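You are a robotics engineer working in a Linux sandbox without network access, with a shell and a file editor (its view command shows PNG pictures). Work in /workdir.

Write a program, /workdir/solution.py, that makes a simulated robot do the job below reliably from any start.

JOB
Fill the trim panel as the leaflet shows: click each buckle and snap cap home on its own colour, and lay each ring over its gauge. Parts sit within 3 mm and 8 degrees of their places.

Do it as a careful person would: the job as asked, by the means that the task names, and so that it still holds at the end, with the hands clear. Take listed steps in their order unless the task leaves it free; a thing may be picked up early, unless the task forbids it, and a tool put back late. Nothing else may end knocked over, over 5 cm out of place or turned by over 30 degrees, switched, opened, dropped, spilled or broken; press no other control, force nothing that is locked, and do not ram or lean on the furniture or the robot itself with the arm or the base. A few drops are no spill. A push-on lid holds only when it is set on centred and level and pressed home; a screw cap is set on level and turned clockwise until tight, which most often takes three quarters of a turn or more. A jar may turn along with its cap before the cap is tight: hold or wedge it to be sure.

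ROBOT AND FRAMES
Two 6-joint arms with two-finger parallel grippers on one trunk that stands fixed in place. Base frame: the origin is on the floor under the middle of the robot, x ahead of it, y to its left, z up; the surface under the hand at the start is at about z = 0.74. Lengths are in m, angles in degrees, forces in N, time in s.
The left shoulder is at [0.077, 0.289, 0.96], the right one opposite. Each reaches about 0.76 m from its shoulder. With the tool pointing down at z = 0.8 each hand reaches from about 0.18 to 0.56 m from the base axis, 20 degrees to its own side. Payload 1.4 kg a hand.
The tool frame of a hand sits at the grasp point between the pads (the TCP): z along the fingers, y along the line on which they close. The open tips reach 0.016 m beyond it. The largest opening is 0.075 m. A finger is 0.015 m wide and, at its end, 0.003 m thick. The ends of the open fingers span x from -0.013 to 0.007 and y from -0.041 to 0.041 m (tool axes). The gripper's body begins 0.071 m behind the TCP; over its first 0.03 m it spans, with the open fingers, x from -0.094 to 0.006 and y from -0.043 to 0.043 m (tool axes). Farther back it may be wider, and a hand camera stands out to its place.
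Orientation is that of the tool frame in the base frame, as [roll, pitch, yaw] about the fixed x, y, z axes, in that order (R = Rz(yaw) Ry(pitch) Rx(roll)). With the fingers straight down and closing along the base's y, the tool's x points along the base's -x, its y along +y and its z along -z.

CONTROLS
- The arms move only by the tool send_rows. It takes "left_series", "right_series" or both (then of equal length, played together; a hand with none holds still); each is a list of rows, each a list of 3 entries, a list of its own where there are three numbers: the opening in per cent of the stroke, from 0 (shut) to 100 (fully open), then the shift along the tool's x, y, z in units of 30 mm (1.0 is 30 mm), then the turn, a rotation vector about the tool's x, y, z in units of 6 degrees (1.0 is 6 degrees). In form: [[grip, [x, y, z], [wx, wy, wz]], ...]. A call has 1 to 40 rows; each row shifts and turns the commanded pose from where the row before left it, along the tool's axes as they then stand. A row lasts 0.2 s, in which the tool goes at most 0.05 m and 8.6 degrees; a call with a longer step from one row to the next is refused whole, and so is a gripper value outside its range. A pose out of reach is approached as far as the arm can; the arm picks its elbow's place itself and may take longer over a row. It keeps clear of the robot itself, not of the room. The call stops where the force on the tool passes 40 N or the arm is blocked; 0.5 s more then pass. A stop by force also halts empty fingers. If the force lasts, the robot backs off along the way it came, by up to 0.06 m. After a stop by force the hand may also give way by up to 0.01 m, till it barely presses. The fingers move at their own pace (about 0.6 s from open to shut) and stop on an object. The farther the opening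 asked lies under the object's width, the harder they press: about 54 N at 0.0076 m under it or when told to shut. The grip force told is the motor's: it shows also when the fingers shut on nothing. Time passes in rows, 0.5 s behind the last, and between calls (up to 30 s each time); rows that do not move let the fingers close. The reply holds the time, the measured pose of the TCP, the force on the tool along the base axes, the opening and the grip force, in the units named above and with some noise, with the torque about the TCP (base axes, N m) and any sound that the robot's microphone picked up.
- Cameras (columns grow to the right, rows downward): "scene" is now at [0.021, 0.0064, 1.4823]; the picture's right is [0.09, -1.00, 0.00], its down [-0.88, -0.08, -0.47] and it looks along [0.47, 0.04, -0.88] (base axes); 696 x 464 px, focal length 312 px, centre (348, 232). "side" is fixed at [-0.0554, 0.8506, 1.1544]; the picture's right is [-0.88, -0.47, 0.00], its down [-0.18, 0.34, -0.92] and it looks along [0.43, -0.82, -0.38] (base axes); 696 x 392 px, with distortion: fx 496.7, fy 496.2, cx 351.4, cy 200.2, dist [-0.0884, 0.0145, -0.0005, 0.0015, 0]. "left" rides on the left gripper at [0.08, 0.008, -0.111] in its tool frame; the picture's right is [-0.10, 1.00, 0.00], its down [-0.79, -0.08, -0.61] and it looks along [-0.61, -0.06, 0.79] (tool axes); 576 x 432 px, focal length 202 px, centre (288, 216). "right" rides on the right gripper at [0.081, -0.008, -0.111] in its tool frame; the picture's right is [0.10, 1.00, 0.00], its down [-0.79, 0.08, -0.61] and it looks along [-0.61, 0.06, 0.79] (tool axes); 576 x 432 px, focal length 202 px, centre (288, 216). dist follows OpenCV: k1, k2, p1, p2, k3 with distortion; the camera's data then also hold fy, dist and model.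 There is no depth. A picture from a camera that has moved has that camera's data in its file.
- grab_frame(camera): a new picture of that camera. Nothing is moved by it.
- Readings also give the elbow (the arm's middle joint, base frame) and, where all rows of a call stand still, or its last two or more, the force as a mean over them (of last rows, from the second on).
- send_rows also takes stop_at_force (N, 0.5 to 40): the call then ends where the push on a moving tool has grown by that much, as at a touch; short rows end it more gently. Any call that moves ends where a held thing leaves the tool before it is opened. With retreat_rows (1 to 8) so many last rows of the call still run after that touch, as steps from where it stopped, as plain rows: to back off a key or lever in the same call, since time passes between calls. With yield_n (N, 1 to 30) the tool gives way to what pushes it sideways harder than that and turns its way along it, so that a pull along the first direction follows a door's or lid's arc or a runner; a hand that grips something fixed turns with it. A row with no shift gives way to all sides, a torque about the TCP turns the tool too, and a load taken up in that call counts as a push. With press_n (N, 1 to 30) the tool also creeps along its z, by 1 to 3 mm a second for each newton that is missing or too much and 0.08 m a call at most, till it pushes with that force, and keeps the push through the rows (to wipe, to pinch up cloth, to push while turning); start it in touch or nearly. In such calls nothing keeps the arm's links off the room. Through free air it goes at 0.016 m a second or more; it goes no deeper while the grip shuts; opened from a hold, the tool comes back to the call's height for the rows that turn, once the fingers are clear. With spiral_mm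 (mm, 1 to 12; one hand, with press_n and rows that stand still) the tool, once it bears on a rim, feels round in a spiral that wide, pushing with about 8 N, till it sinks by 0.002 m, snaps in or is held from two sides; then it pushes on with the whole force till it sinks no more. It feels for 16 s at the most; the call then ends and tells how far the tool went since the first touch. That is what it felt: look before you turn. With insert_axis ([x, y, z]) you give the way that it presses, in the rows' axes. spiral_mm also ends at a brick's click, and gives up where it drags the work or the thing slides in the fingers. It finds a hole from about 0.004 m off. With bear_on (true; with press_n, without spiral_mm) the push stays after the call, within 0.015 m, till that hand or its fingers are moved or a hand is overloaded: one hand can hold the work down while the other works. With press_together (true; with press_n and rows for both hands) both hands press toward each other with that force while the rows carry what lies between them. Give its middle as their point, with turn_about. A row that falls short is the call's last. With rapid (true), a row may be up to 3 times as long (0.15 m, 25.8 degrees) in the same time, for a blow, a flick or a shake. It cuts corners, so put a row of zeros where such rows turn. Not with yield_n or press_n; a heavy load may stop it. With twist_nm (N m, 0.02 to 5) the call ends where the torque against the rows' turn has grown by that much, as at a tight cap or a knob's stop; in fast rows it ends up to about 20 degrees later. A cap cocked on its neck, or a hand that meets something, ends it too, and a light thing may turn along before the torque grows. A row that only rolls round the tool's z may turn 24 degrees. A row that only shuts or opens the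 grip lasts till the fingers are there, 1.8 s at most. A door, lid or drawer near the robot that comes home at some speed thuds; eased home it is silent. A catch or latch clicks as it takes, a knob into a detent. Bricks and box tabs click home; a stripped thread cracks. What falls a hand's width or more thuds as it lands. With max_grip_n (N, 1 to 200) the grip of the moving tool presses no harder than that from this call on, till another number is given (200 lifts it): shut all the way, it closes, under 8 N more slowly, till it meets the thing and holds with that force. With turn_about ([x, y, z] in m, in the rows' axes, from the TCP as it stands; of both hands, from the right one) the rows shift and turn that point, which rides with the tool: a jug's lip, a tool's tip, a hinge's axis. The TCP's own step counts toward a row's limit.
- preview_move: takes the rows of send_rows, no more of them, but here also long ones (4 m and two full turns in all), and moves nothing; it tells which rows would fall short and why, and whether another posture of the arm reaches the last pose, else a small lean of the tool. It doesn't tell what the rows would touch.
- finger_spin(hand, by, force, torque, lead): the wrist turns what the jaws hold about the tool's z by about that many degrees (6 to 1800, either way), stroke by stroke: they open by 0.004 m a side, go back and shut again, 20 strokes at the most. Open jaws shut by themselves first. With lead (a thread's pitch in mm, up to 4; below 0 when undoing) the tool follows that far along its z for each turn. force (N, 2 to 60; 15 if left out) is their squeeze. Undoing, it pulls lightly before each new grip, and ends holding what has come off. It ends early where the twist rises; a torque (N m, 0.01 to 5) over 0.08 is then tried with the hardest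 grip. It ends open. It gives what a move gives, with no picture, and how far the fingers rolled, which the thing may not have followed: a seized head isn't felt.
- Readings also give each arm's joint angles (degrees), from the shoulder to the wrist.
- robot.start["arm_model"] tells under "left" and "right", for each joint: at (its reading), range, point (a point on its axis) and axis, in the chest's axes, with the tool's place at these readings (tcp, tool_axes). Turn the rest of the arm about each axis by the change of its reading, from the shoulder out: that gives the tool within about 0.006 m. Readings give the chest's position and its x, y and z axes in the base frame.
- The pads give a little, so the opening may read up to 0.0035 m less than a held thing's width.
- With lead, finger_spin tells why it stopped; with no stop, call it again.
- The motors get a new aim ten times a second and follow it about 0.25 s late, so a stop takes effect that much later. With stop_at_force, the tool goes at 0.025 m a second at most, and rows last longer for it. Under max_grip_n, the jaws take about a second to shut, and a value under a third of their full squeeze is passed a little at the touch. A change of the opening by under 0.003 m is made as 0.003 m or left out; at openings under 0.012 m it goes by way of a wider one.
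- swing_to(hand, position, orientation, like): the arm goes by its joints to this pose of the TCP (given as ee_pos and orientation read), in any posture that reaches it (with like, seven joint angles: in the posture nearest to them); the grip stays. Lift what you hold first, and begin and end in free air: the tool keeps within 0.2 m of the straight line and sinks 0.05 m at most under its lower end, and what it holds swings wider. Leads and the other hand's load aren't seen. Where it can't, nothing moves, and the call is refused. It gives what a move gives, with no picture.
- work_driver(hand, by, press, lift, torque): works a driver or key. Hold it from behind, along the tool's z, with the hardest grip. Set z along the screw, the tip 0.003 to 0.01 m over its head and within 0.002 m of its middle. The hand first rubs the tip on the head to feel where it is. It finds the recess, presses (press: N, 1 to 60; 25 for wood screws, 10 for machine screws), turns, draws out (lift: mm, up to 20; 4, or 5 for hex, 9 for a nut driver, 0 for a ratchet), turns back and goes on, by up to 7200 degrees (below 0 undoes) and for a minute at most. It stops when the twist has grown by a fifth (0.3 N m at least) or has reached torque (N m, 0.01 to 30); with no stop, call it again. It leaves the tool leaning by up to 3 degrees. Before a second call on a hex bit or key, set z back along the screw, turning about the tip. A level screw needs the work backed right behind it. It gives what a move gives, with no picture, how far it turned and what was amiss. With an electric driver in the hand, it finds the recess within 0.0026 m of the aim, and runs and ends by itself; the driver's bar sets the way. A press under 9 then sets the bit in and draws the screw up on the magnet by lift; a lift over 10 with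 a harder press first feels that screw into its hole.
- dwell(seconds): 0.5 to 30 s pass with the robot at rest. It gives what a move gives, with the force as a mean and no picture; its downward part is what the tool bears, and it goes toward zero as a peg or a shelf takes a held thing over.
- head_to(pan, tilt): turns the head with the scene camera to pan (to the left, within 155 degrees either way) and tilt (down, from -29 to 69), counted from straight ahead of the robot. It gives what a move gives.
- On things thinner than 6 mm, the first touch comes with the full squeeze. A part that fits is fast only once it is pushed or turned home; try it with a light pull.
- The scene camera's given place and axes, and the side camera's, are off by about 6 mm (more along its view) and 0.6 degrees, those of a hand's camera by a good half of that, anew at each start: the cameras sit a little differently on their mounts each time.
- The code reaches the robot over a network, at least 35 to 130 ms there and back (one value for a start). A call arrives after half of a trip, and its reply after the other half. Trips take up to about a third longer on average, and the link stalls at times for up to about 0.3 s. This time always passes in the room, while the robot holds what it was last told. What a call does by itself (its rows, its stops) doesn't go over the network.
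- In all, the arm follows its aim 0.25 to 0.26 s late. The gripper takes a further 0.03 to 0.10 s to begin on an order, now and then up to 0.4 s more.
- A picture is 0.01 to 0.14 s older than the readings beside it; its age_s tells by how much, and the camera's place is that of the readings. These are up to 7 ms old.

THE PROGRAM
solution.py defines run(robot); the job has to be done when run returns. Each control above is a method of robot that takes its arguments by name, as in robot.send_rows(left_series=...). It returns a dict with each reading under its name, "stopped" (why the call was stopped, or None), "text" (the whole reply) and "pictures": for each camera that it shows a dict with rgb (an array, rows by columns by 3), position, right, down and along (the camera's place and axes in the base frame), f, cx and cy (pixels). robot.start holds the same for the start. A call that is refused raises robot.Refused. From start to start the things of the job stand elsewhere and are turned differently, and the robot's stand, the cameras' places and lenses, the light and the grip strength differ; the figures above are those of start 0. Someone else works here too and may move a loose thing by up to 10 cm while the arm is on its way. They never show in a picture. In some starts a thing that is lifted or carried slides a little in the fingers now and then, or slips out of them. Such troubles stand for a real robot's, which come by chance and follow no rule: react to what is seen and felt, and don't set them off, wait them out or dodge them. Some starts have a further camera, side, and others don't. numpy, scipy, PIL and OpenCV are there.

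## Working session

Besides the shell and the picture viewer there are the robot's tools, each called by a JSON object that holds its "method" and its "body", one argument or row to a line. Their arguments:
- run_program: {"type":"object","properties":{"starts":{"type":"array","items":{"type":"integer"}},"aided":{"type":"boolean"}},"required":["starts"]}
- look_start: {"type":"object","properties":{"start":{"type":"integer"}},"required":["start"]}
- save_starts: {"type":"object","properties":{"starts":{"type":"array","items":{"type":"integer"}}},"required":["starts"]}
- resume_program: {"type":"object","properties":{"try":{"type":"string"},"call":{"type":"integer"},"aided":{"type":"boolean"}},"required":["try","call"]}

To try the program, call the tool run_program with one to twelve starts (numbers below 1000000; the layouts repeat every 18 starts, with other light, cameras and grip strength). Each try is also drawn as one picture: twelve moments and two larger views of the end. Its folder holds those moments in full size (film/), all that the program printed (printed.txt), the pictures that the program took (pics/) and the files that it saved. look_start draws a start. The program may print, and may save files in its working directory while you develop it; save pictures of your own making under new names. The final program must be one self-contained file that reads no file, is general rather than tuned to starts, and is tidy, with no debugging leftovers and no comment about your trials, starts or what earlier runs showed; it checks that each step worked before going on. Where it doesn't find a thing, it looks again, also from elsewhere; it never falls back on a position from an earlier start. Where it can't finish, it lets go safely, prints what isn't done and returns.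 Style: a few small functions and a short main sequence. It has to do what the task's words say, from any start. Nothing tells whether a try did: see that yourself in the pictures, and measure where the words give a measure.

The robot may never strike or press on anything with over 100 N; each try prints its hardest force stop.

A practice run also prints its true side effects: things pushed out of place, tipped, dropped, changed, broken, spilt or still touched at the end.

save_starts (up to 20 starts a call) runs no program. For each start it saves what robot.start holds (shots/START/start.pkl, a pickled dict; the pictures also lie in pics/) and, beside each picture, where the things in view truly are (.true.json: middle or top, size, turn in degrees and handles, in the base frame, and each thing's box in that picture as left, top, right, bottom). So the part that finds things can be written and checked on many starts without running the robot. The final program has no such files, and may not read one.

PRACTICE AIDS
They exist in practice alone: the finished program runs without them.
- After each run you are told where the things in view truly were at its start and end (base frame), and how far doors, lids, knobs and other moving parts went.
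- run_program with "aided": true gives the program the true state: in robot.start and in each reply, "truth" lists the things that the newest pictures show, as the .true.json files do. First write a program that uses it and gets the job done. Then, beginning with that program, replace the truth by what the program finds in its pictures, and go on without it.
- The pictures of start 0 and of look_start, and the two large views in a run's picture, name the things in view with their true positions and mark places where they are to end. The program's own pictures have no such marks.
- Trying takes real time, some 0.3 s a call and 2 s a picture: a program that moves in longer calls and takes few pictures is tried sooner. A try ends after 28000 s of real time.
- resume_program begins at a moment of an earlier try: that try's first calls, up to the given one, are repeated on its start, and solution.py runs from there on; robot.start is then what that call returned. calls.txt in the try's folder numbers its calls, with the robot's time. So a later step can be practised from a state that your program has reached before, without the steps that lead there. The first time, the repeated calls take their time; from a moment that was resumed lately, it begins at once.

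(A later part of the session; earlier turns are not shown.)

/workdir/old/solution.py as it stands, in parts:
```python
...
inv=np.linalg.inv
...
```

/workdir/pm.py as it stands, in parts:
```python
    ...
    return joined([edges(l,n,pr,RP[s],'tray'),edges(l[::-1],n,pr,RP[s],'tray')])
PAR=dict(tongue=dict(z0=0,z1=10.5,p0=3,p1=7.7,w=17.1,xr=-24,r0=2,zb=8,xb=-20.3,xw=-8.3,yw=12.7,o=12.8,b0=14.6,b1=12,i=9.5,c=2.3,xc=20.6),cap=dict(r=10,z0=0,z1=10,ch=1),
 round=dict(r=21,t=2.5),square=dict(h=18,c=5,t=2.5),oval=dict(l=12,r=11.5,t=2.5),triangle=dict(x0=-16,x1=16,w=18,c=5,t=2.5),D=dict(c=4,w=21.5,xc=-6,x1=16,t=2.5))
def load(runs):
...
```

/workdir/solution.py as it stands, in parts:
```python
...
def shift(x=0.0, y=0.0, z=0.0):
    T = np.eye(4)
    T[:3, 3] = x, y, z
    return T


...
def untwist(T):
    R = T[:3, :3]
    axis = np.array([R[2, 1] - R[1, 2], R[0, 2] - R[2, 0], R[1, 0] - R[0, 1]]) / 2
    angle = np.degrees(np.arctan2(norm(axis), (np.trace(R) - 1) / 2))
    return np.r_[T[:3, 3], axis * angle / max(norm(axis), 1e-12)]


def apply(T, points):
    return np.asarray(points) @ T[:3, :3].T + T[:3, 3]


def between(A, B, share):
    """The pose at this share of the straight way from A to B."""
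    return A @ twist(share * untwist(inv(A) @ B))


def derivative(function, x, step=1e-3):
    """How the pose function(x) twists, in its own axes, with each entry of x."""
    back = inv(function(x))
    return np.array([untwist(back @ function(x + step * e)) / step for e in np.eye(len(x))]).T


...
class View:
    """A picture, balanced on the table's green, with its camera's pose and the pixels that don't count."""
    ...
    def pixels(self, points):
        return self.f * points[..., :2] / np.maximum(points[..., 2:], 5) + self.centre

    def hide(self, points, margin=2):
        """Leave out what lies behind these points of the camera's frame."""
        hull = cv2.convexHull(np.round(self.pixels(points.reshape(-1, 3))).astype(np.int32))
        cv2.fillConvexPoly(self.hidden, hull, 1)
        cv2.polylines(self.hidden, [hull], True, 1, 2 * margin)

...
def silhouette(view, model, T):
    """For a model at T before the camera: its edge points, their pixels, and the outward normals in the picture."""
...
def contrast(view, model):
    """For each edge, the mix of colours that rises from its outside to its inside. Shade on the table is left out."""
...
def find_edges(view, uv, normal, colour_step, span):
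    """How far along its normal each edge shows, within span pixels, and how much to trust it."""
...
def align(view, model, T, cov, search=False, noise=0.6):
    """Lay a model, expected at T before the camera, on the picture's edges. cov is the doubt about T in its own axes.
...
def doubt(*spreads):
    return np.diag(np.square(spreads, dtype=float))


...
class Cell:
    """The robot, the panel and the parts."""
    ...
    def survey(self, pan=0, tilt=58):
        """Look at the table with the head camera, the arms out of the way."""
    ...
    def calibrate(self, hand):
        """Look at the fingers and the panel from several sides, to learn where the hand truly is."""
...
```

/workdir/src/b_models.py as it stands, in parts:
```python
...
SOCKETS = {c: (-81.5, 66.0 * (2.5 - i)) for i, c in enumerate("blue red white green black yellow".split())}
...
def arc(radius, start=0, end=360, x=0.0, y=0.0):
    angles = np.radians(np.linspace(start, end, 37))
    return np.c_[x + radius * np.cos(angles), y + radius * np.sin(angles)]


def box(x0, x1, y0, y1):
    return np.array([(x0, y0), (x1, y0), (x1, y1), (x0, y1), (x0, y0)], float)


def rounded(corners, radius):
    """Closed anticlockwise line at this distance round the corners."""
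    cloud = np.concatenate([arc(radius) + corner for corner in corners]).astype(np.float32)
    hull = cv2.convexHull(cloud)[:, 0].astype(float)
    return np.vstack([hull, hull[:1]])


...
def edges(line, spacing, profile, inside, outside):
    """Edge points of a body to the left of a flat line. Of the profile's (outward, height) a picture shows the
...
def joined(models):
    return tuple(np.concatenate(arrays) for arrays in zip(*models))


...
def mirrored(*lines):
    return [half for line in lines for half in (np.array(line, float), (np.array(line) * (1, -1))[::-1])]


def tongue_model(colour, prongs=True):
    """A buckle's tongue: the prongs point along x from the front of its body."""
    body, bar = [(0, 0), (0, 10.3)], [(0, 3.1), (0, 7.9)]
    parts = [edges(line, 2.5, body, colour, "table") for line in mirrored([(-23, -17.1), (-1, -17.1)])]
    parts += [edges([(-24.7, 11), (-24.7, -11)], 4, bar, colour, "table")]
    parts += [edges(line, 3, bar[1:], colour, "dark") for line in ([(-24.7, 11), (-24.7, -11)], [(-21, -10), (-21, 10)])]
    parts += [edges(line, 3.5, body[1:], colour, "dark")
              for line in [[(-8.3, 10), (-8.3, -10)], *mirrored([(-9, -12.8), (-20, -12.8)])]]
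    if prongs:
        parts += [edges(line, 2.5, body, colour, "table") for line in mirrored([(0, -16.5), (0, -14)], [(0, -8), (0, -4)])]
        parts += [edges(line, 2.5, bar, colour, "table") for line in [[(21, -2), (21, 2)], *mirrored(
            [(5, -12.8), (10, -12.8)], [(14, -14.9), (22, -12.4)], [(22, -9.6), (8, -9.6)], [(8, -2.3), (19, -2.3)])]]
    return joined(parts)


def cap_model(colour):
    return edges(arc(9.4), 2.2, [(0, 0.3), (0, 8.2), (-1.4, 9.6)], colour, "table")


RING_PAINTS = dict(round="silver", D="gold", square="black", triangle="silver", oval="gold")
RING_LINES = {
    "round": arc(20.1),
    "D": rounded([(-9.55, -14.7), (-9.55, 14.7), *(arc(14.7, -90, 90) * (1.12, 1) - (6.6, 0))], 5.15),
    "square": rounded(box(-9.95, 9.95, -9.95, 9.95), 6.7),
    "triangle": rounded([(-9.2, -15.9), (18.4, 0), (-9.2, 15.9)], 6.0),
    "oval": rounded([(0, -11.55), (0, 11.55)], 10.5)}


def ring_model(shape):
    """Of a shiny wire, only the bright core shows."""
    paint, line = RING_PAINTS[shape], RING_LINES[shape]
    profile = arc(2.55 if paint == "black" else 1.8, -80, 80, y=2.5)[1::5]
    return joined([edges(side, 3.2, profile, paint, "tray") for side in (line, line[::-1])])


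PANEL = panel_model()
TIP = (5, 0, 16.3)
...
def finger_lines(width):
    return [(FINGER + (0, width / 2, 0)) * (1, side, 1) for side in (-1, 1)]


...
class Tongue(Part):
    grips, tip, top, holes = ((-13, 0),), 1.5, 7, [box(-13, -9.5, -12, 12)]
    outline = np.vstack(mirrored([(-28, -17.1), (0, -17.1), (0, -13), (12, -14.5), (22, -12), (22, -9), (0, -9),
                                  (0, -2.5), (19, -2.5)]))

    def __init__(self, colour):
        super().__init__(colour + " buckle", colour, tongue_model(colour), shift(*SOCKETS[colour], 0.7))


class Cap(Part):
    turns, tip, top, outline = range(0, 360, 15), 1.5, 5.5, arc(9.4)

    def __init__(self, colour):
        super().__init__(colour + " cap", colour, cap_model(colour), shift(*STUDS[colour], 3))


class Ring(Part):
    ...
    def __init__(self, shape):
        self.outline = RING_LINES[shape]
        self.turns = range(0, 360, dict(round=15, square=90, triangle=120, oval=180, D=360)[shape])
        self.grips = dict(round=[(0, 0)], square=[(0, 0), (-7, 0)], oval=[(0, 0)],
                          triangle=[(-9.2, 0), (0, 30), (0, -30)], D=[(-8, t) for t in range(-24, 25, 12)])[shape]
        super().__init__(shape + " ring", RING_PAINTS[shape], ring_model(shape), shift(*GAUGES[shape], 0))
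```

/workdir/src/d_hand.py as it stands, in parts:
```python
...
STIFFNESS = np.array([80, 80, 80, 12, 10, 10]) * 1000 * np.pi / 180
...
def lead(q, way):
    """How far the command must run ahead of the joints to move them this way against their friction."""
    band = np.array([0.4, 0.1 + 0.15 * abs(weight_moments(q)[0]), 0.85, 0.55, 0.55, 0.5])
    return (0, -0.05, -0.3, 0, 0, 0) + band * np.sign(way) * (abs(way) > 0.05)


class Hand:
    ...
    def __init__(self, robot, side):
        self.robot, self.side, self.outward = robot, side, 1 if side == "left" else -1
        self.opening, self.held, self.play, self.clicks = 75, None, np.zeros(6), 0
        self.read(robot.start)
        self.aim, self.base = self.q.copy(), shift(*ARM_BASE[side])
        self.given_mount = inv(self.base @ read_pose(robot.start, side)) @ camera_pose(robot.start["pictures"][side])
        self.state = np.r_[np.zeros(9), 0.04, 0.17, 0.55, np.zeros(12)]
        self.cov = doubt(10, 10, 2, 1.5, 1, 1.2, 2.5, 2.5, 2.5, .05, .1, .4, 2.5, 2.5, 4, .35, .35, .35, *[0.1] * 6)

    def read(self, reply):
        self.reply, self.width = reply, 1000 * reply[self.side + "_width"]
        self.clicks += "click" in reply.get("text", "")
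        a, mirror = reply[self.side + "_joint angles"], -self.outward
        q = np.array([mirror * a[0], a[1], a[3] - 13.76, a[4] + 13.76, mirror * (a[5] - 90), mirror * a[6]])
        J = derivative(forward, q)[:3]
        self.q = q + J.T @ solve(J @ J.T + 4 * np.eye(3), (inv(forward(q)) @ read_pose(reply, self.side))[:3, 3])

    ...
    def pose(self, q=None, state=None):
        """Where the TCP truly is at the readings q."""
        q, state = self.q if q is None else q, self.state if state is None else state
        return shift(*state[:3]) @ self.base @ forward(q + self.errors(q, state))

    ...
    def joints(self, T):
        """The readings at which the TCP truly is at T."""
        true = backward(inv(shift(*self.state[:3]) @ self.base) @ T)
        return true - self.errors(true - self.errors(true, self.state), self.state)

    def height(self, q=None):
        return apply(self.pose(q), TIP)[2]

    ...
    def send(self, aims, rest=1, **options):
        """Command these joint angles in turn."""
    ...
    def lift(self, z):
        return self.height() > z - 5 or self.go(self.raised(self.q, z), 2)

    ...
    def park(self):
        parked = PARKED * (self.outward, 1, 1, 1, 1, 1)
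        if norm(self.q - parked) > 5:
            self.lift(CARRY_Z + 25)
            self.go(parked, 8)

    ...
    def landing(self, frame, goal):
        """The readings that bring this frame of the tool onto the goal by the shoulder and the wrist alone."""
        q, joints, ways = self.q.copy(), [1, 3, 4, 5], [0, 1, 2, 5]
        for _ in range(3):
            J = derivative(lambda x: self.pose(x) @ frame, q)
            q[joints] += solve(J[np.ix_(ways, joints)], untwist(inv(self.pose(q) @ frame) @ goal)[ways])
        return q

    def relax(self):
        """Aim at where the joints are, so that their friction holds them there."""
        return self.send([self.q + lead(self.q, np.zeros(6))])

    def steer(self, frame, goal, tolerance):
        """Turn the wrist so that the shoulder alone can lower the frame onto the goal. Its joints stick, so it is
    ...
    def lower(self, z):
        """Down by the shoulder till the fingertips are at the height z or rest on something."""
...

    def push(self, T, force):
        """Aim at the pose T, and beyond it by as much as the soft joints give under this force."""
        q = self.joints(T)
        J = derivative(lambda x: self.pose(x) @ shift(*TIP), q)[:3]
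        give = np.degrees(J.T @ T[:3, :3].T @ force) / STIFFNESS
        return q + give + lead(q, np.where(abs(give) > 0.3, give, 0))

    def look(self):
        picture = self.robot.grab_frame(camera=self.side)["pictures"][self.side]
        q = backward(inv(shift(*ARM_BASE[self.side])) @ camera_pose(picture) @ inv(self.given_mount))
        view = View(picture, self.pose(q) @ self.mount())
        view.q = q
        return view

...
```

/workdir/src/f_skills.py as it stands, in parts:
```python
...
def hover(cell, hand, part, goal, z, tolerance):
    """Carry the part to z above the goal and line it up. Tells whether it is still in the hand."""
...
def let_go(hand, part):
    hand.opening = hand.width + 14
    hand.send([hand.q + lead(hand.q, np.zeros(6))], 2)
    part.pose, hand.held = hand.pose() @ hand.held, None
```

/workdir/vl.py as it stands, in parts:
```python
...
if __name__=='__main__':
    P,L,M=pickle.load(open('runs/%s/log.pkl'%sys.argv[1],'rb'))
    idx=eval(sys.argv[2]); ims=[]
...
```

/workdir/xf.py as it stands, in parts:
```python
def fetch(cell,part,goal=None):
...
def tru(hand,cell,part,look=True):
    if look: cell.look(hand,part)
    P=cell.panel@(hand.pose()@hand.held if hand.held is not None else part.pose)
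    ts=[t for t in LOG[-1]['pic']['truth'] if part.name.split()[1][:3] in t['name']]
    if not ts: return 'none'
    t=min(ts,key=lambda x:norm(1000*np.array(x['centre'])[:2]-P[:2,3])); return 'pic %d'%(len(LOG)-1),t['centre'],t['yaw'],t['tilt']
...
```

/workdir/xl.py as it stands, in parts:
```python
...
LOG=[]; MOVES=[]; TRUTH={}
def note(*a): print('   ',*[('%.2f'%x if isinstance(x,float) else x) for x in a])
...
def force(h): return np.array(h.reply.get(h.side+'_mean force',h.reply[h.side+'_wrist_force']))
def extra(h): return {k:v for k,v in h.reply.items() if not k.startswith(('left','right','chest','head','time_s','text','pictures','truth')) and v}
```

View /workdir/v/a.png

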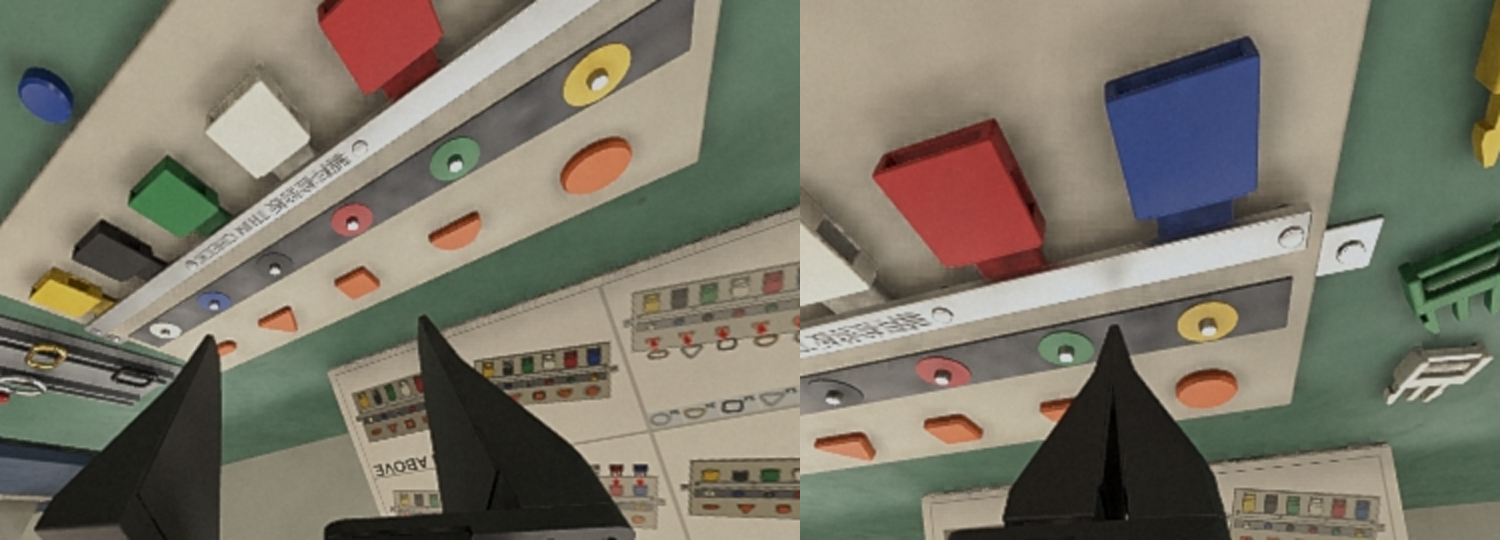

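```bash
cd /workdir; sed -n 50,90p pm.py; sed -i 's/^TABLE_Z, RAIL_Z = .*/TABLE_Z, RAIL_Z = -8.0, 6.5/' src/b_models.py; cat src/*.py xl.py > solution.py; cat > t.py <<'EOF'
from solution import *
# offsets of each side of the panel outline with the side wall in the model
R={k:[] for k in 'near far left right'.split()}
for r in ('019_start0','020_start0','021_start0','015_start0'):
    P,L,M=pickle.load(open('runs/%s/log.pkl'%r,'rb'))
    inner=tuple(a[len(edges(box(-117.1,117.1,-209.5,209.5),14,[(0,0)],'panel','table')[0]):] for a in PANEL)
    for l in L:
        v=View(l['pic'],l['pose'])
        for line in finger_lines(l['width']): v.hide(apply(inv(l['mount']),line),3)
        v.hidden[280:,130:460]=1
        T,told,share=align(v,inner,inv(v.pose),doubt(2,2,2,1,1,1))
        cov=inv(told+1e-6*np.eye(6))
        if share<0.8 or np.sqrt(np.diag(cov))[:3].max()>0.6: continue
        for k,line in dict(near=[(-115,200),(-115,-200)],far=[(117,-200),(117,200)],left=[(110,209),(-110,209)],right=[(-110,-209),(110,-209)]).items():
            m=edges(line,10,[(0,0),(0,-8)],'panel','table'); pts,uv,n=silhouette(v,m,T)
            off,trust,vis=find_edges(v,uv,n,contrast(v,m),9)
            g=((v.pixels(apply(T,pts+m[2]))-uv)*n).sum(1); ok=(trust>0.8)&(g>0.6)
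            if ok.sum()>3: R[k].append((np.median(off[ok]/g[ok]),pts[ok,2].mean(),np.degrees(np.arctan2(-apply(inv(T),[0,0,0])[2]*-1,abs((apply(inv(T),[0,0,0])-pts[0])@m[2][0])))))
for k,v in R.items():
    v=np.array(v)
    for z in (0,-8):
        w=v[abs(v[:,1]-z)<1]
        if len(w): print(k,z,len(w),np.percentile(w[:,0],[10,50,90]),np.percentile(w[:,2],[10,50,90]))
EOF
python t.py
```

```text
    _,uv,_=silhouette(v,M,T)
    for u in (uv+.5)*s-.5: cv2.circle(im,tuple(int(round(a*8)) for a in np.clip(u,-1e4,1e4)),10,(255,0,255),-1,cv2.LINE_AA,3)
    c=((uv.max(0)+uv.min(0))/2).astype(int); im=np.pad(im,((h*s,h*s),(w*s,w*s),(0,0))); return im[c[1]*s:(c[1]+2*h)*s,c[0]*s:(c[0]+2*w)*s]
if __name__=='__main__':
  V=load(['012_start0','012_start6','012_start15']); ims=[]
  for kind,g in list(PAR.items())[:1]:
    f=tongue if kind=='tongue' else cap if kind=='cap' else ring; W=[w for w in V if w['kind']==kind]; names=list(g); g0=dict(g)
    cov=doubt(6,6,2,.3,.3,3 if kind not in('cap','round') else .01)
    for w in W: w['P']=inv(w['v'].pose)@w['T0']; w['T'],_,w['sh']=align(w['v'],f(g,w['c']),w['P'],cov,True)
    for it in range(5):
        H=np.eye(len(g))/.7**2; b=-H@np.array([g[n]-g0[n] for n in names]); R=[]
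        for w in W:
            v=w['v']; M=f(g,w['c']); w['T'],_,w['sh']=align(v,M,w['P'],cov,True); T=w['T']
            pts,uv,n=silhouette(v,M,T); d,tr,_=find_edges(v,uv,n,contrast(v,M),2); ww=tr/(1+(d/.5)**2)/.5**2; R+=list(d[tr>.3])
            Jp=np.array([((silhouette(v,M,T@twist(e*1e-3))[1]-uv)*n).sum(1)/1e-3 for e in np.eye(6)]).T
            Js=np.array([((silhouette(v,f({**g,k:g[k]+.002},w['c']),T)[1]-uv)*n).sum(1)/.002 for k in names]).T; Js=np.clip(Js,-3,3)
            A=Jp.T@(Jp*ww[:,None])+inv(cov); B=Jp.T@(Js*ww[:,None]); rp=Jp.T@(ww*d)-inv(cov)@untwist(inv(w['P'])@T)
            H+=Js.T@(Js*ww[:,None])-B.T@solve(A,B); b+=Js.T@(ww*d)-B.T@solve(A,rp)
        for k,dx in zip(names,solve(H,b)): g[k]+=dx
    print(kind,{k:round(float(x),2) for k,x in g.items()},'mad',np.median(np.abs(R)).round(2))
    for w in W: print('   ',w['run'][4:],w['c'],w['tilt'],untwist(inv(w['P'])@w['T'])[[0,1,2,5]],round(w['sh'],2))
    ims+=[draw(w['v'],f(g,w['c']),w['T']) for w in (W if len(W)<4 else W if kind=='tongue' else W[1:12:3])]
  ims+=[ims[0]*0]*(25-len(ims)); cv2.imwrite('v/a.png',np.vstack([np.hstack(ims[i:i+5]) for i in range(0,25,5)]))
near 0 22 [1.07 1.58 1.64] [63.39 67.39 72.82]
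near -8 46 [-4.23 -1.83 -0.05] [51.47 63.9  74.68]
far 0 16 [-0.07  0.01  0.07] [33.53 34.39 37.66]
left 0 66 [0.12 0.37 0.83] [51.   60.77 85.73]
left -8 6 [-0.68  1.02  1.05] [80.74 85.01 85.28]
right 0 24 [0.45 0.52 0.59] [64.4  65.61 75.11]
right -8 1 [-1.35 -1.35 -1.35] [72.57 72.57 72.57]
```

```bash
cd /workdir; sed -i 's/list(PAR.items())\[:1\]/PAR.items()/; s/ims+=\[ims\[0\]\*0\]\*(25-len(ims))/ims=ims[-25:]; ims+=[ims[0]*0]*(25-len(ims))/' pm.py; python - <<'EOF'
s=open('pm.py').read()
s=s.replace("tongue=dict(z0=0,z1=10.5,p0=3,p1=7.7,w=17.1,xr=-24,r0=2,zb=8,xb=-20.3,xw=-8.3,yw=12.7,o=12.8,b0=14.6,b1=12,i=9.5,c=2.3,xc=20.6)","tongue=dict(z0=0,z1=10.7,p0=3.2,p1=8.1,w=17.7,xr=-25.5,r0=3,zb=8.2,xb=-21.7,xw=-8.6,yw=13.2,o=13.2,b0=15.4,b1=12.8,i=9.9,c=2.4,xc=21.7)")
open('pm.py','w').write(s)
EOF
time python pm.py
```

```text
tongue {'z0': 0.0, 'z1': 10.22, 'p0': 5.56, 'p1': 7.56, 'w': 17.76, 'xr': -25.66, 'r0': 2.81, 'zb': 7.86, 'xb': -21.86, 'xw': -8.65, 'yw': 13.32, 'o': 13.3, 'b0': 15.6, 'b1': 13.31, 'i': 10.04, 'c': 2.34, 'xc': 21.98} mad 0.15
    start0 blue 10 [ 2.   -0.07  1.32 -0.45] 1.0
    start0 red 10 [ 0.96  1.71  1.88 -0.1 ] 1.0
    start0 white 11 [ 1.53 -0.21  0.63  0.53] 0.98
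    start0 green 10 [ 0.14 -1.42  0.38 -0.56] 0.92
    start0 black 10 [ 0.49  1.59  2.44 -0.59] 0.88
    start0 yellow 10 [ 0.27  1.28  1.48 -0.16] 1.0
    start6 blue 10 [ 4.52  1.8  -0.95 -0.11] 1.0
    start6 red 10 [ 6.04  3.36  1.03 -0.33] 0.99
    start6 white 43 [ 4.24  1.1  -1.51 -0.07] 0.98
    start6 green 41 [ 1.66  3.23 -3.29 -0.12] 0.88
    start6 black 10 [ 4.49  4.76 -0.59  0.51] 0.85
    start6 yellow 10 [ 5.18  4.09 -0.81 -0.24] 0.97
    start15 red 10 [ 7.09 -3.87  0.87 -0.64] 1.0
    start15 white 35 [ 6.39 -4.72  1.7  -0.47] 1.0
    start15 black 10 [ 7.82 -3.55  0.54 -0.3 ] 0.94
    start15 yellow 10 [ 6.36 -0.54  1.42 -0.02] 1.0
cap {'r': 9.71, 'z0': 0.6, 'z1': 9.86, 'ch': 1.14} mad 0.1
    start0 yellow 10 [-0.89 -0.84  1.8   0.  ] 1.0
    start0 black 10 [-0.21 -0.62  1.07 -0.  ] 0.96
    start0 blue 10 [-1.75 -2.62  1.57  0.  ] 1.0
    start0 green 10 [ 6.65 -1.32  0.26  0.  ] 0.93
    start0 red 10 [ 4.41 -2.43 -0.15  0.  ] 1.0
    start6 black 10 [ 7.16  1.37  0.36 -0.  ] 0.96
    start6 blue 10 [ 6.26  0.92  1.21 -0.  ] 1.0
    start6 yellow 10 [-0.12 -2.05 -0.14  0.  ] 1.0
    start6 green 10 [-0.66 -2.16 -0.28 -0.  ] 0.82
    start6 red 10 [ 0.77 -1.26 -1.16  0.  ] 0.86
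    start15 green 10 [ 5.47 -3.3  -0.37 -0.  ] 0.93
    start15 black 10 [ 6.45 -5.45 -0.65  0.  ] 0.89
    start15 yellow 10 [ 6.1  -1.99  0.85 -0.  ] 1.0
    start15 red 10 [ 5.33  1.07 -0.6  -0.  ] 0.93
round {'r': 20.94, 't': 1.79} mad 0.25
    start0 round 10 [ 5.18 -2.25  0.67 -0.  ] 0.99
    start6 round 10 [ 0.97 -3.02  1.17 -0.  ] 0.91
    start15 round 34 [ 2.15 -4.6  -1.76 -0.  ] 0.86
square {'h': 17.37, 'c': 6.99, 't': 2.68} mad 0.2
    start0 square 10 [ 4.85 -1.5   0.59  0.44] 0.95
    start6 square 27 [-0.23 -6.59  1.11  0.24] 0.94
    start15 square 37 [-0.71 -7.02 -1.75  0.08] 0.96
oval {'l': 12.02, 'r': 10.91, 't': 1.84} mad 0.25
    start0 oval 10 [ 5.76 -3.94  0.53  0.01] 0.99
    start6 oval 10 [ 1.24 -5.9   0.95  0.25] 0.94
    start15 oval 20 [ 0.7  -7.44 -1.52 -0.47] 0.95
triangle {'x0': -14.27, 'x1': 14.4, 'w': 16.51, 'c': 6.4, 't': 1.88} mad 0.22
    start0 triangle 10 [ 6.56 -1.28 -0.44  0.4 ] 0.95
    start6 triangle 10 [ 0.8  -3.03 -0.12  0.58] 0.96
    start15 triangle 19 [ 1.91 -3.71 -2.97  0.28] 0.98
D {'c': 5.39, 'w': 20.67, 'xc': -7.55, 'x1': 14.9, 't': 1.92} mad 0.28
    start0 D 10 [ 7.72 -3.31 -0.15  0.02] 0.91
    start6 D 10 [ 1.85 -5.12 -0.66  0.78] 0.92
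    start15 D 10 [ 1.7  -6.36 -2.07 -0.26] 0.91
real	0m46.765s
user	0m45.695s
sys	0m1.859s
```

View /workdir/v/a.png

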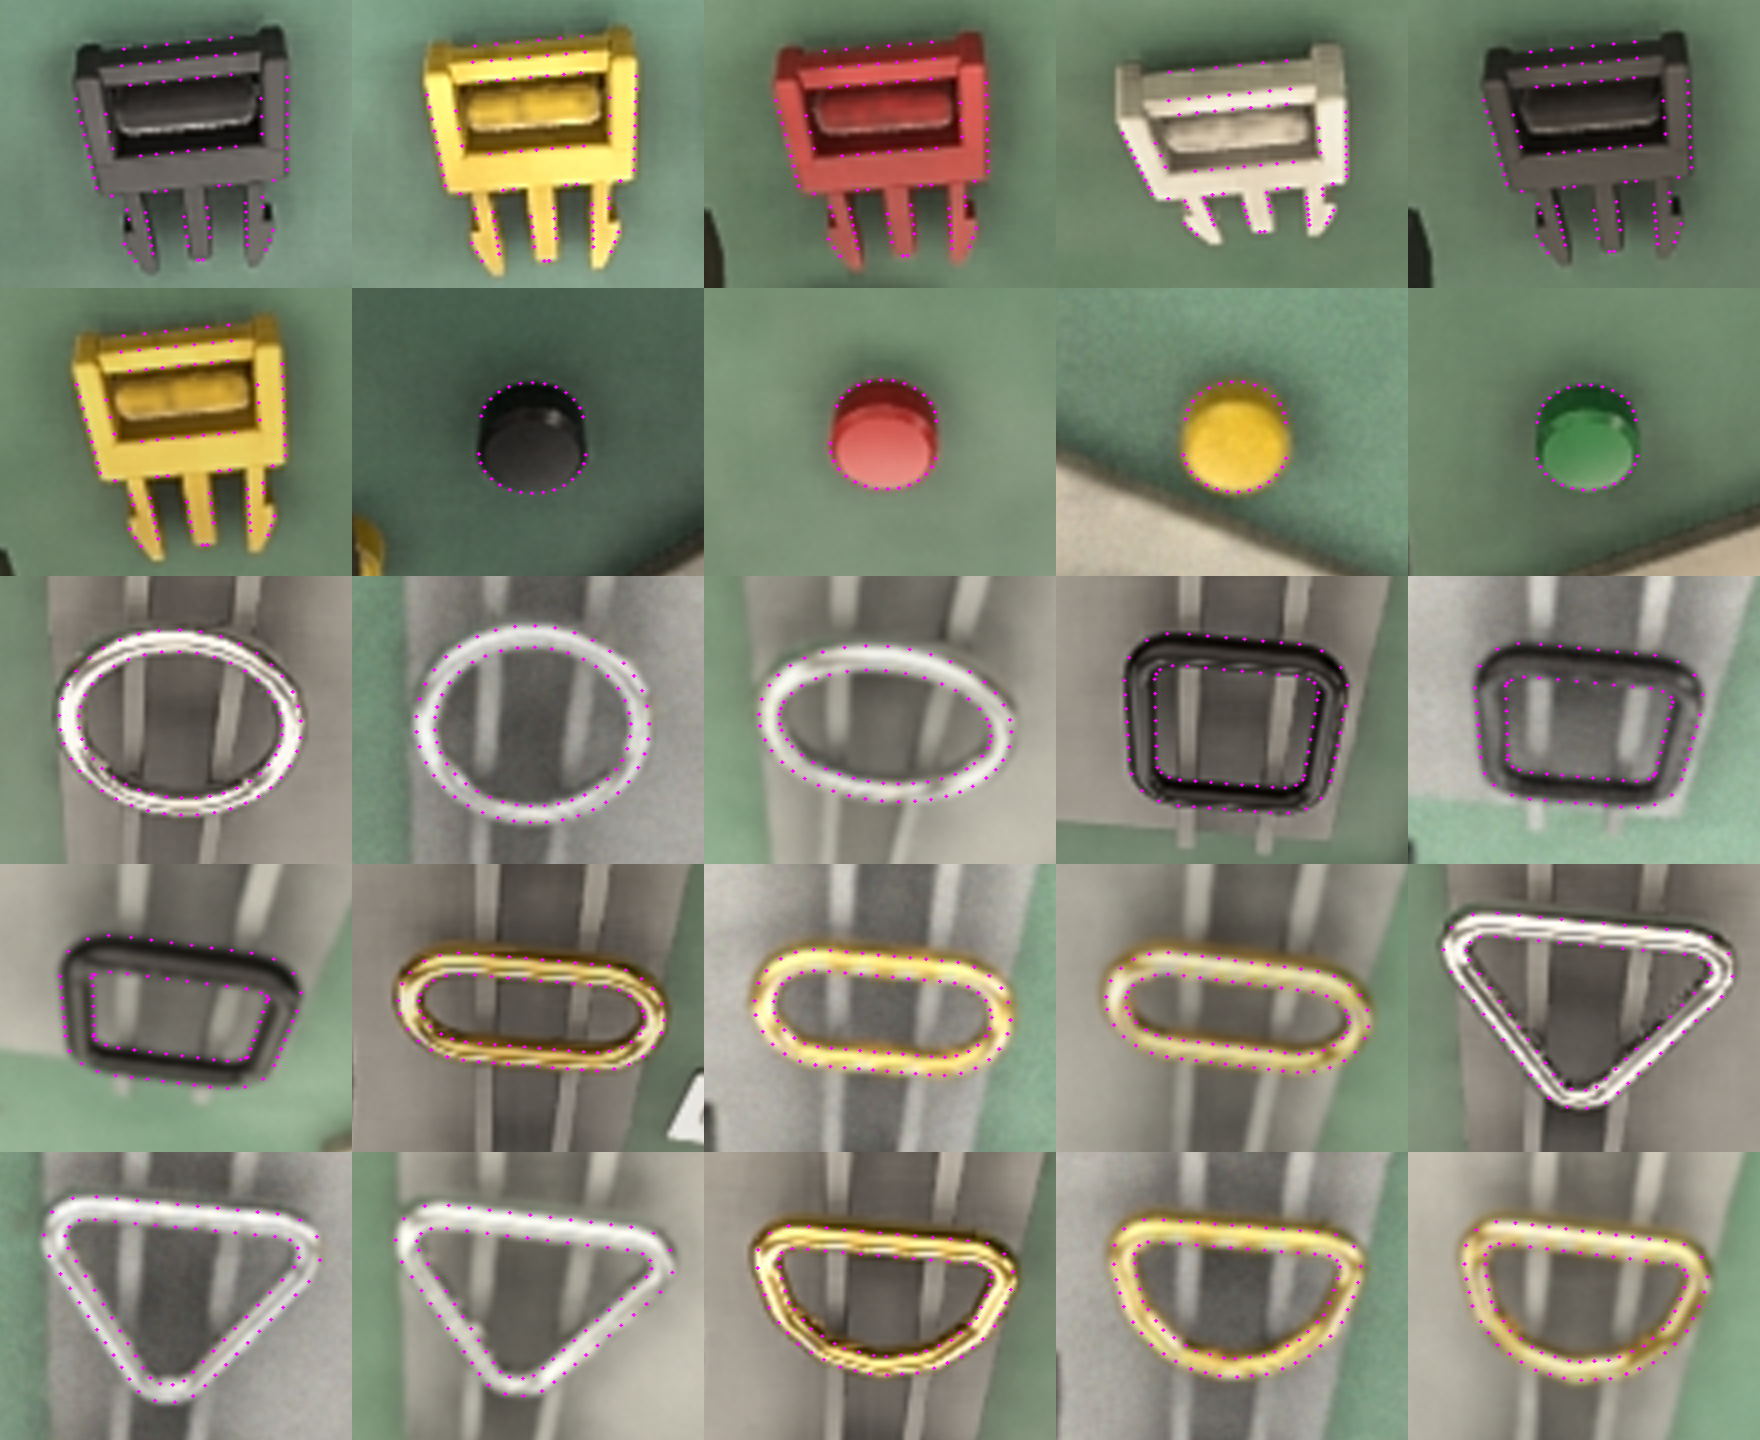

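```bash
cd /workdir; python - <<'EOF'
s=open('src/b_models.py').read()
a=s.index('def tongue_model'); b=s.index('def ring_model')
s=s[:a]+'''def tongue_model(colour, prongs=True):
    """A buckle's tongue: the prongs point along x from the front of its body."""
    body, bar = [(0, 0), (0, 10.4)], [(0, 3.2), (0, 7.9)]
    parts = [edges(line, 2.5, body, colour, "table") for line in mirrored([(-24, -17.75), (-1, -17.75)])]
    parts += [edges([(-25.6, 11), (-25.6, -11)], 4, bar, colour, "table")]
    parts += [edges(line, 3, bar[1:], colour, "dark") for line in ([(-25.6, 11), (-25.6, -11)], [(-21.8, -10), (-21.8, 10)])]
    parts += [edges(line, 3.5, body[1:], colour, "dark")
              for line in [[(-8.65, 10), (-8.65, -10)], *mirrored([(-9.5, -13.3), (-20.5, -13.3)])]]
    if prongs:
        parts += [edges(line, 2.5, body, colour, "table") for line in mirrored([(0, -17), (0, -14.5)], [(0, -8.5), (0, -4)])]
        parts += [edges(line, 2.5, bar, colour, "table") for line in [[(21.9, -2), (21.9, 2)], *mirrored(
            [(5, -13.3), (10, -13.3)], [(14.5, -15.4), (23, -12.9)], [(23, -10), (8, -10)], [(8, -2.35), (20, -2.35)])]]
    return joined(parts)


def cap_model(colour):
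    return edges(arc(9.75), 2.2, [(0, 0.4), (0, 8.7), (-1.2, 9.9)], colour, "table")


RING_PAINTS = dict(round="silver", D="gold", square="black", triangle="silver", oval="gold")
RING_LINES = {
    "round": arc(20.95),
    "D": rounded([(-9.95, -15.3), (-9.95, 15.3), *(arc(15.3, -90, 90) * (1.12, 1) - (6.9, 0))], 5.35),
    "square": rounded(box(-10.4, 10.4, -10.4, 10.4), 7.0),
    "triangle": rounded([(-9.55, -16.5), (19.1, 0), (-9.55, 16.5)], 6.4),
    "oval": rounded([(0, -12), (0, 12)], 10.9)}


'''+s[b:]
s=s.replace("arc(2.55 if paint == \"black\" else 1.8,","arc(2.65 if paint == \"black\" else 1.85,")
s=s.replace('''[box(-13, -9.5, -12, 12)]
    outline = np.vstack(mirrored([(-28, -17.1), (0, -17.1), (0, -13), (12, -14.5), (22, -12), (22, -9), (0, -9),
                                  (0, -2.5), (19, -2.5)]))''','''[box(-13.5, -10, -12.5, 12.5)]
    outline = np.vstack(mirrored([(-29, -17.75), (0, -17.75), (0, -13.5), (12.5, -15), (23, -12.5), (23, -9.5), (0, -9.5),
                                  (0, -2.5), (20, -2.5)]))''')
s=s.replace("shift(*SOCKETS[colour], 0.7)","shift(*SOCKETS[colour], 0)").replace("1.5, 5.5, arc(9.4)","1.5, 5.5, arc(9.75)").replace("triangle=[(-9.2, 0)","triangle=[(-9.55, 0)")
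open('src/b_models.py','w').write(s)

s=open('src/d_hand.py').read()
s=s.replace('''self.clicks += "click" in reply.get("text", "")''','''self.clicked |= any(sound in str(reply.get("heard")) for sound in ("click", "snap"))''').replace("self.play, self.clicks = 75, None, np.zeros(6), 0","self.play, self.clicked = 75, None, np.zeros(6), False")
a=s.index('    def push('); b=s.index('    def look(')
s=s[:a]+'''    def give(self, q, force):
        """How far the soft joints give when the fingertips push with this force."""
        J = derivative(lambda x: self.pose(x) @ shift(*TIP), q)[:3]
        return np.degrees(J.T @ self.pose(q)[:3, :3].T @ force) / STIFFNESS

    def push(self, force):
        give = self.give(self.q, force)
        return self.send([self.q + give + lead(self.q, give * (abs(give) > 0.3))], 2)

    def slide(self, T, force):
        """Move the tool straight to the pose T, pushing with this force."""
        start = self.pose()
        path = [self.joints(between(start, T, share)) for share in np.linspace(0, 1, int(norm((T - start)[:3, 3]) / 4) + 2)]
        return self.send([q + self.give(q, force) + lead(q, (path[-1] - path[0]) / 4) for q in path])

'''+s[b:]
open('src/d_hand.py','w').write(s)
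EOF
cat > x6.py <<'EOF'
def run(robot):
    cell=Cell(robot); cell.survey()
    try:
        for h in cell.hands: cell.calibrate(h)
        for part in [cell.parts[i] for i in (0,1,2)]:
            hand,B=fetch(cell,part)
            if hand is None: continue
            hand.clicked=False; rel=lambda: untwist(inv(B)@hand.pose()@hand.held)
            start=B@shift(x=-31)
            hover(cell,hand,part,start,6,0.6); hand.lower(hand.height(hand.landing(hand.held,start)))
            note('down',rel(),force(hand),tru(hand,cell,part)); hand.steer(hand.held,start,0.6); note('down',rel(),force(hand))
            for x in (-14,-3):
                hand.slide(B@shift(x=x)@inv(hand.held),(0.5,0,-1.5)); note(x,rel(),force(hand),extra(hand),tru(hand,cell,part))
            for f in [2,4,6,9,12,15,18]:
                ok=hand.push((f,0,0))
                note('f',f,rel(),force(hand),extra(hand),tru(hand,cell,part))
                if not ok or hand.clicked: break
            hand.relax(); let_go(hand,part); hand.lift(30); note(tru(hand,cell,part)); part.done=True
        for part in [cell.parts[i] for i in (6,7,10)]:
            hand,B=fetch(cell,part)
            if hand is None: continue
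            hand.clicked=False; rel=lambda: untwist(inv(B)@hand.pose()@hand.held)
            hover(cell,hand,part,B@shift(z=4),7,0.4); hand.lower(hand.height(hand.landing(hand.held,B)))
            note('down',rel(),force(hand),tru(hand,cell,part))
            for f in [4,7,10,14,18,22]:
                ok=hand.push((0,0,-f))
                note('f',f,rel(),force(hand),extra(hand))
                if not ok or hand.clicked: break
            hand.relax(); let_go(hand,part); hand.lift(30); note(tru(hand,cell,part)); part.done=True
        for part in cell.parts[13:17]:
            hand,B=fetch(cell,part)
            if hand is None: continue
            rel=lambda: untwist(inv(B)@hand.pose()@hand.held)
            hover(cell,hand,part,B@shift(z=5),7,0.4); hand.lower(0)
            note('down',rel(),force(hand),tru(hand,cell,part))
            hand.relax(); let_go(hand,part); hand.lift(30); note(tru(hand,cell,part)); part.done=True
        cell.park()
    finally: pickle.dump((cell.panel,LOG,MOVES),open('log.pkl','wb'))
EOF
sed -i "s/part.name.split()\[1\]\[:3\] in t\['name'\]/part.name.split()[1][:3] in t['name']/" xf.py; sed -i "/note('low'/d" src/f_skills.py
cat src/*.py xl.py xf.py x6.py > solution.py
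```

```text
(no output)
```

{"method": "run_program", "body": {
  "starts": [0],
  "aided": true
}}

```text
start 0: the program ran to its end; ended at 1131 s after 837 calls; force stops 0; side effects: none; picture: runs/022_start0/film.png
truly, at the start (base frame, m): round ring middle [0.421, -0.311, 0.757], turned -83.0 degrees; d-shaped ring middle [0.328, -0.234, 0.757], turned -83.0 degrees; square ring middle [0.492, -0.214, 0.757], turned -83.0 degrees; triangle ring middle [0.343, -0.321, 0.757], turned -83.0 degrees; oval ring middle [0.41, -0.224, 0.757], turned -83.0 degrees; buckle tongue middle [0.41, 0.45, 0.746], turned -113.0 degrees; buckle tongue middle [0.313, 0.313, 0.746], turned -83.0 degrees; buckle tongue middle [0.557, 0.334, 0.746], turned -100.0 degrees; buckle tongue middle [0.479, 0.321, 0.746], turned -66.0 degrees; buckle tongue middle [0.317, 0.404, 0.746], turned -71.0 degrees; buckle tongue middle [0.39, 0.312, 0.746], turned -82.0 degrees; snap cap middle [0.276, 0.076, 0.745], turned -66.0 degrees; snap cap middle [0.281, -0.132, 0.745], turned 90.0 degrees; snap cap middle [0.425, -0.396, 0.745], turned 27.0 degrees; snap cap middle [0.283, 0.128, 0.745], turned 146.0 degrees; snap cap middle [0.314, 0.016, 0.745], turned 164.0 degrees
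truly, at the end (base frame, m): round ring middle [0.421, -0.311, 0.757], turned -83.0 degrees; d-shaped ring middle [0.328, -0.234, 0.757], turned -83.0 degrees; square ring middle [0.492, -0.214, 0.757], turned -83.0 degrees; triangle ring middle [0.344, -0.305, 0.756], turned -112.0 degrees; oval ring middle [0.41, -0.224, 0.757], turned -83.0 degrees; buckle tongue middle [0.361, 0.215, 0.754], turned -90.0 degrees; buckle tongue middle [0.634, 0.073, 0.746], turned -1.0 degrees; buckle tongue middle [0.361, 0.083, 0.754], turned -89.0 degrees; buckle tongue middle [0.479, 0.321, 0.746], turned -66.0 degrees; buckle tongue middle [0.317, 0.404, 0.746], turned -71.0 degrees; buckle tongue middle [0.39, 0.312, 0.746], turned -82.0 degrees; snap cap middle [0.463, 0.215, 0.756], turned -37.0 degrees; snap cap middle [0.491, 0.142, 0.753], turned 133.0 degrees; snap cap middle [0.425, -0.396, 0.745], turned 27.0 degrees; snap cap middle [0.283, 0.128, 0.745], turned 146.0 degrees; snap cap middle [0.463, -0.049, 0.756], turned 150.0 degrees
2, 0.753], 133.0, 0)
blue cap right cost 0.2 tilt 8 pic 77
    shut [ 4.35  0.27  8.41  3.26  0.84 -0.5 ] 1.89 0.00
    picked False 0.00
blue cap right cost 0.2 tilt 8 pic 81
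    shut [ 3.16 -3.33  5.    1.21  2.82 -0.51] -1.40 18.50
    picked True 18.50
    held 0.79 [ 4.92 -8.    0.01 -0.02 -0.2  -1.01]
    held 0.44 [-11.57  -0.37   0.5    2.87   0.93   0.36]
    held 0.20 [-1.58  0.72  0.06  3.46 -0.14  0.3 ]
    held 1.00 [8.22 0.54 0.01 3.86 2.42 0.16]
    held 1.00 [-2.3   0.15 -0.    4.44  6.02 -0.02]
    down [-0.63 -0.73  0.79  5.12  8.51 -0.4 ] [-5.  -1.2  4.8] ('pic 89', [0.463, -0.049, 0.758], 150.0, 8)
    f 4 [-0.56 -0.11  2.05  5.21  8.5  -0.46] [-4.3 -1.5  4.1] {'stops so far': 2}
    f 7 [-0.78 -0.06 -0.19  5.42  8.57 -0.53] [-2.09 -0.33  7.62] {'stops so far': 2}
    f 10 [-0.98 -0.42 -0.62  5.41  8.59 -0.56] [-2.4  -0.3  10.06] {'stops so far': 2}
    f 14 [-1.54 -0.71 -1.63  5.4   8.69 -0.59] [-1.51  0.69 14.34] {'stops so far': 2}
    f 18 [-1.74 -0.87 -2.78  5.39  8.53 -0.59] [ 2.94  3.13 18.82] {'heard': 'snap', 'stops so far': 2}
    ('pic 90', [0.463, -0.049, 0.756], 150.0, 0)
D ring right cost 5.4 tilt 44 pic 91
    shut [22.28  0.18 35.14  4.44 -6.75 -0.2 ] 38.60 0.00
    picked False 0.00
D ring right cost 5.4 tilt 44 pic 95
    shut [17.28  1.17 25.67  4.94 -5.2   0.2 ] 29.28 0.00
    picked False 0.00
D ring right cost 5.4 tilt 44 pic 99
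    shut [18.33  1.41 28.74  6.64 -6.01  0.34] 32.31 0.00
    picked False 0.00
square ring right cost 3.6 tilt 32 pic 103
    shut [ 7.2  -0.21 14.79  2.94 -1.86 -0.62] 19.62 0.00
    picked False 0.00
square ring right cost 3.6 tilt 32 pic 107
    shut [ 6.91  0.72 13.68  3.16 -1.82 -0.47] 18.30 0.00
    picked False 0.00
square ring right cost 3.6 tilt 32 pic 111
    shut [ 6.92  1.61 15.67  5.2  -1.75 -0.09] 20.29 0.00
    picked False 0.00
triangle ring right cost 1.5 tilt 20 pic 115
    shut [ 6.3  -0.71  9.62  2.1  -2.43 -0.79] 13.43 0.00
    picked False 0.00
triangle ring right cost 1.5 tilt 20 pic 119
    shut [ 5.11  1.03  6.5   5.5  -3.01 -0.76] 10.31 4.40
    picked False 4.40
triangle ring right cost 1.2 tilt 20 pic 123
oval ring right cost 1.6 tilt 24 pic 124
    shut [10.53  1.1  19.82  4.7  -3.06 -0.28] 24.32 0.00
    picked False 0.00
oval ring right cost 1.6 tilt 24 pic 128
    shut [ 8.74  2.86 17.39  3.61 -2.56  0.51] 21.95 0.00
    picked False 0.00
oval ring right cost 1.6 tilt 24 pic 131
    shut [10.41  2.57 19.82  5.17 -2.98  0.61] 24.27 0.00
    picked False 0.00
```

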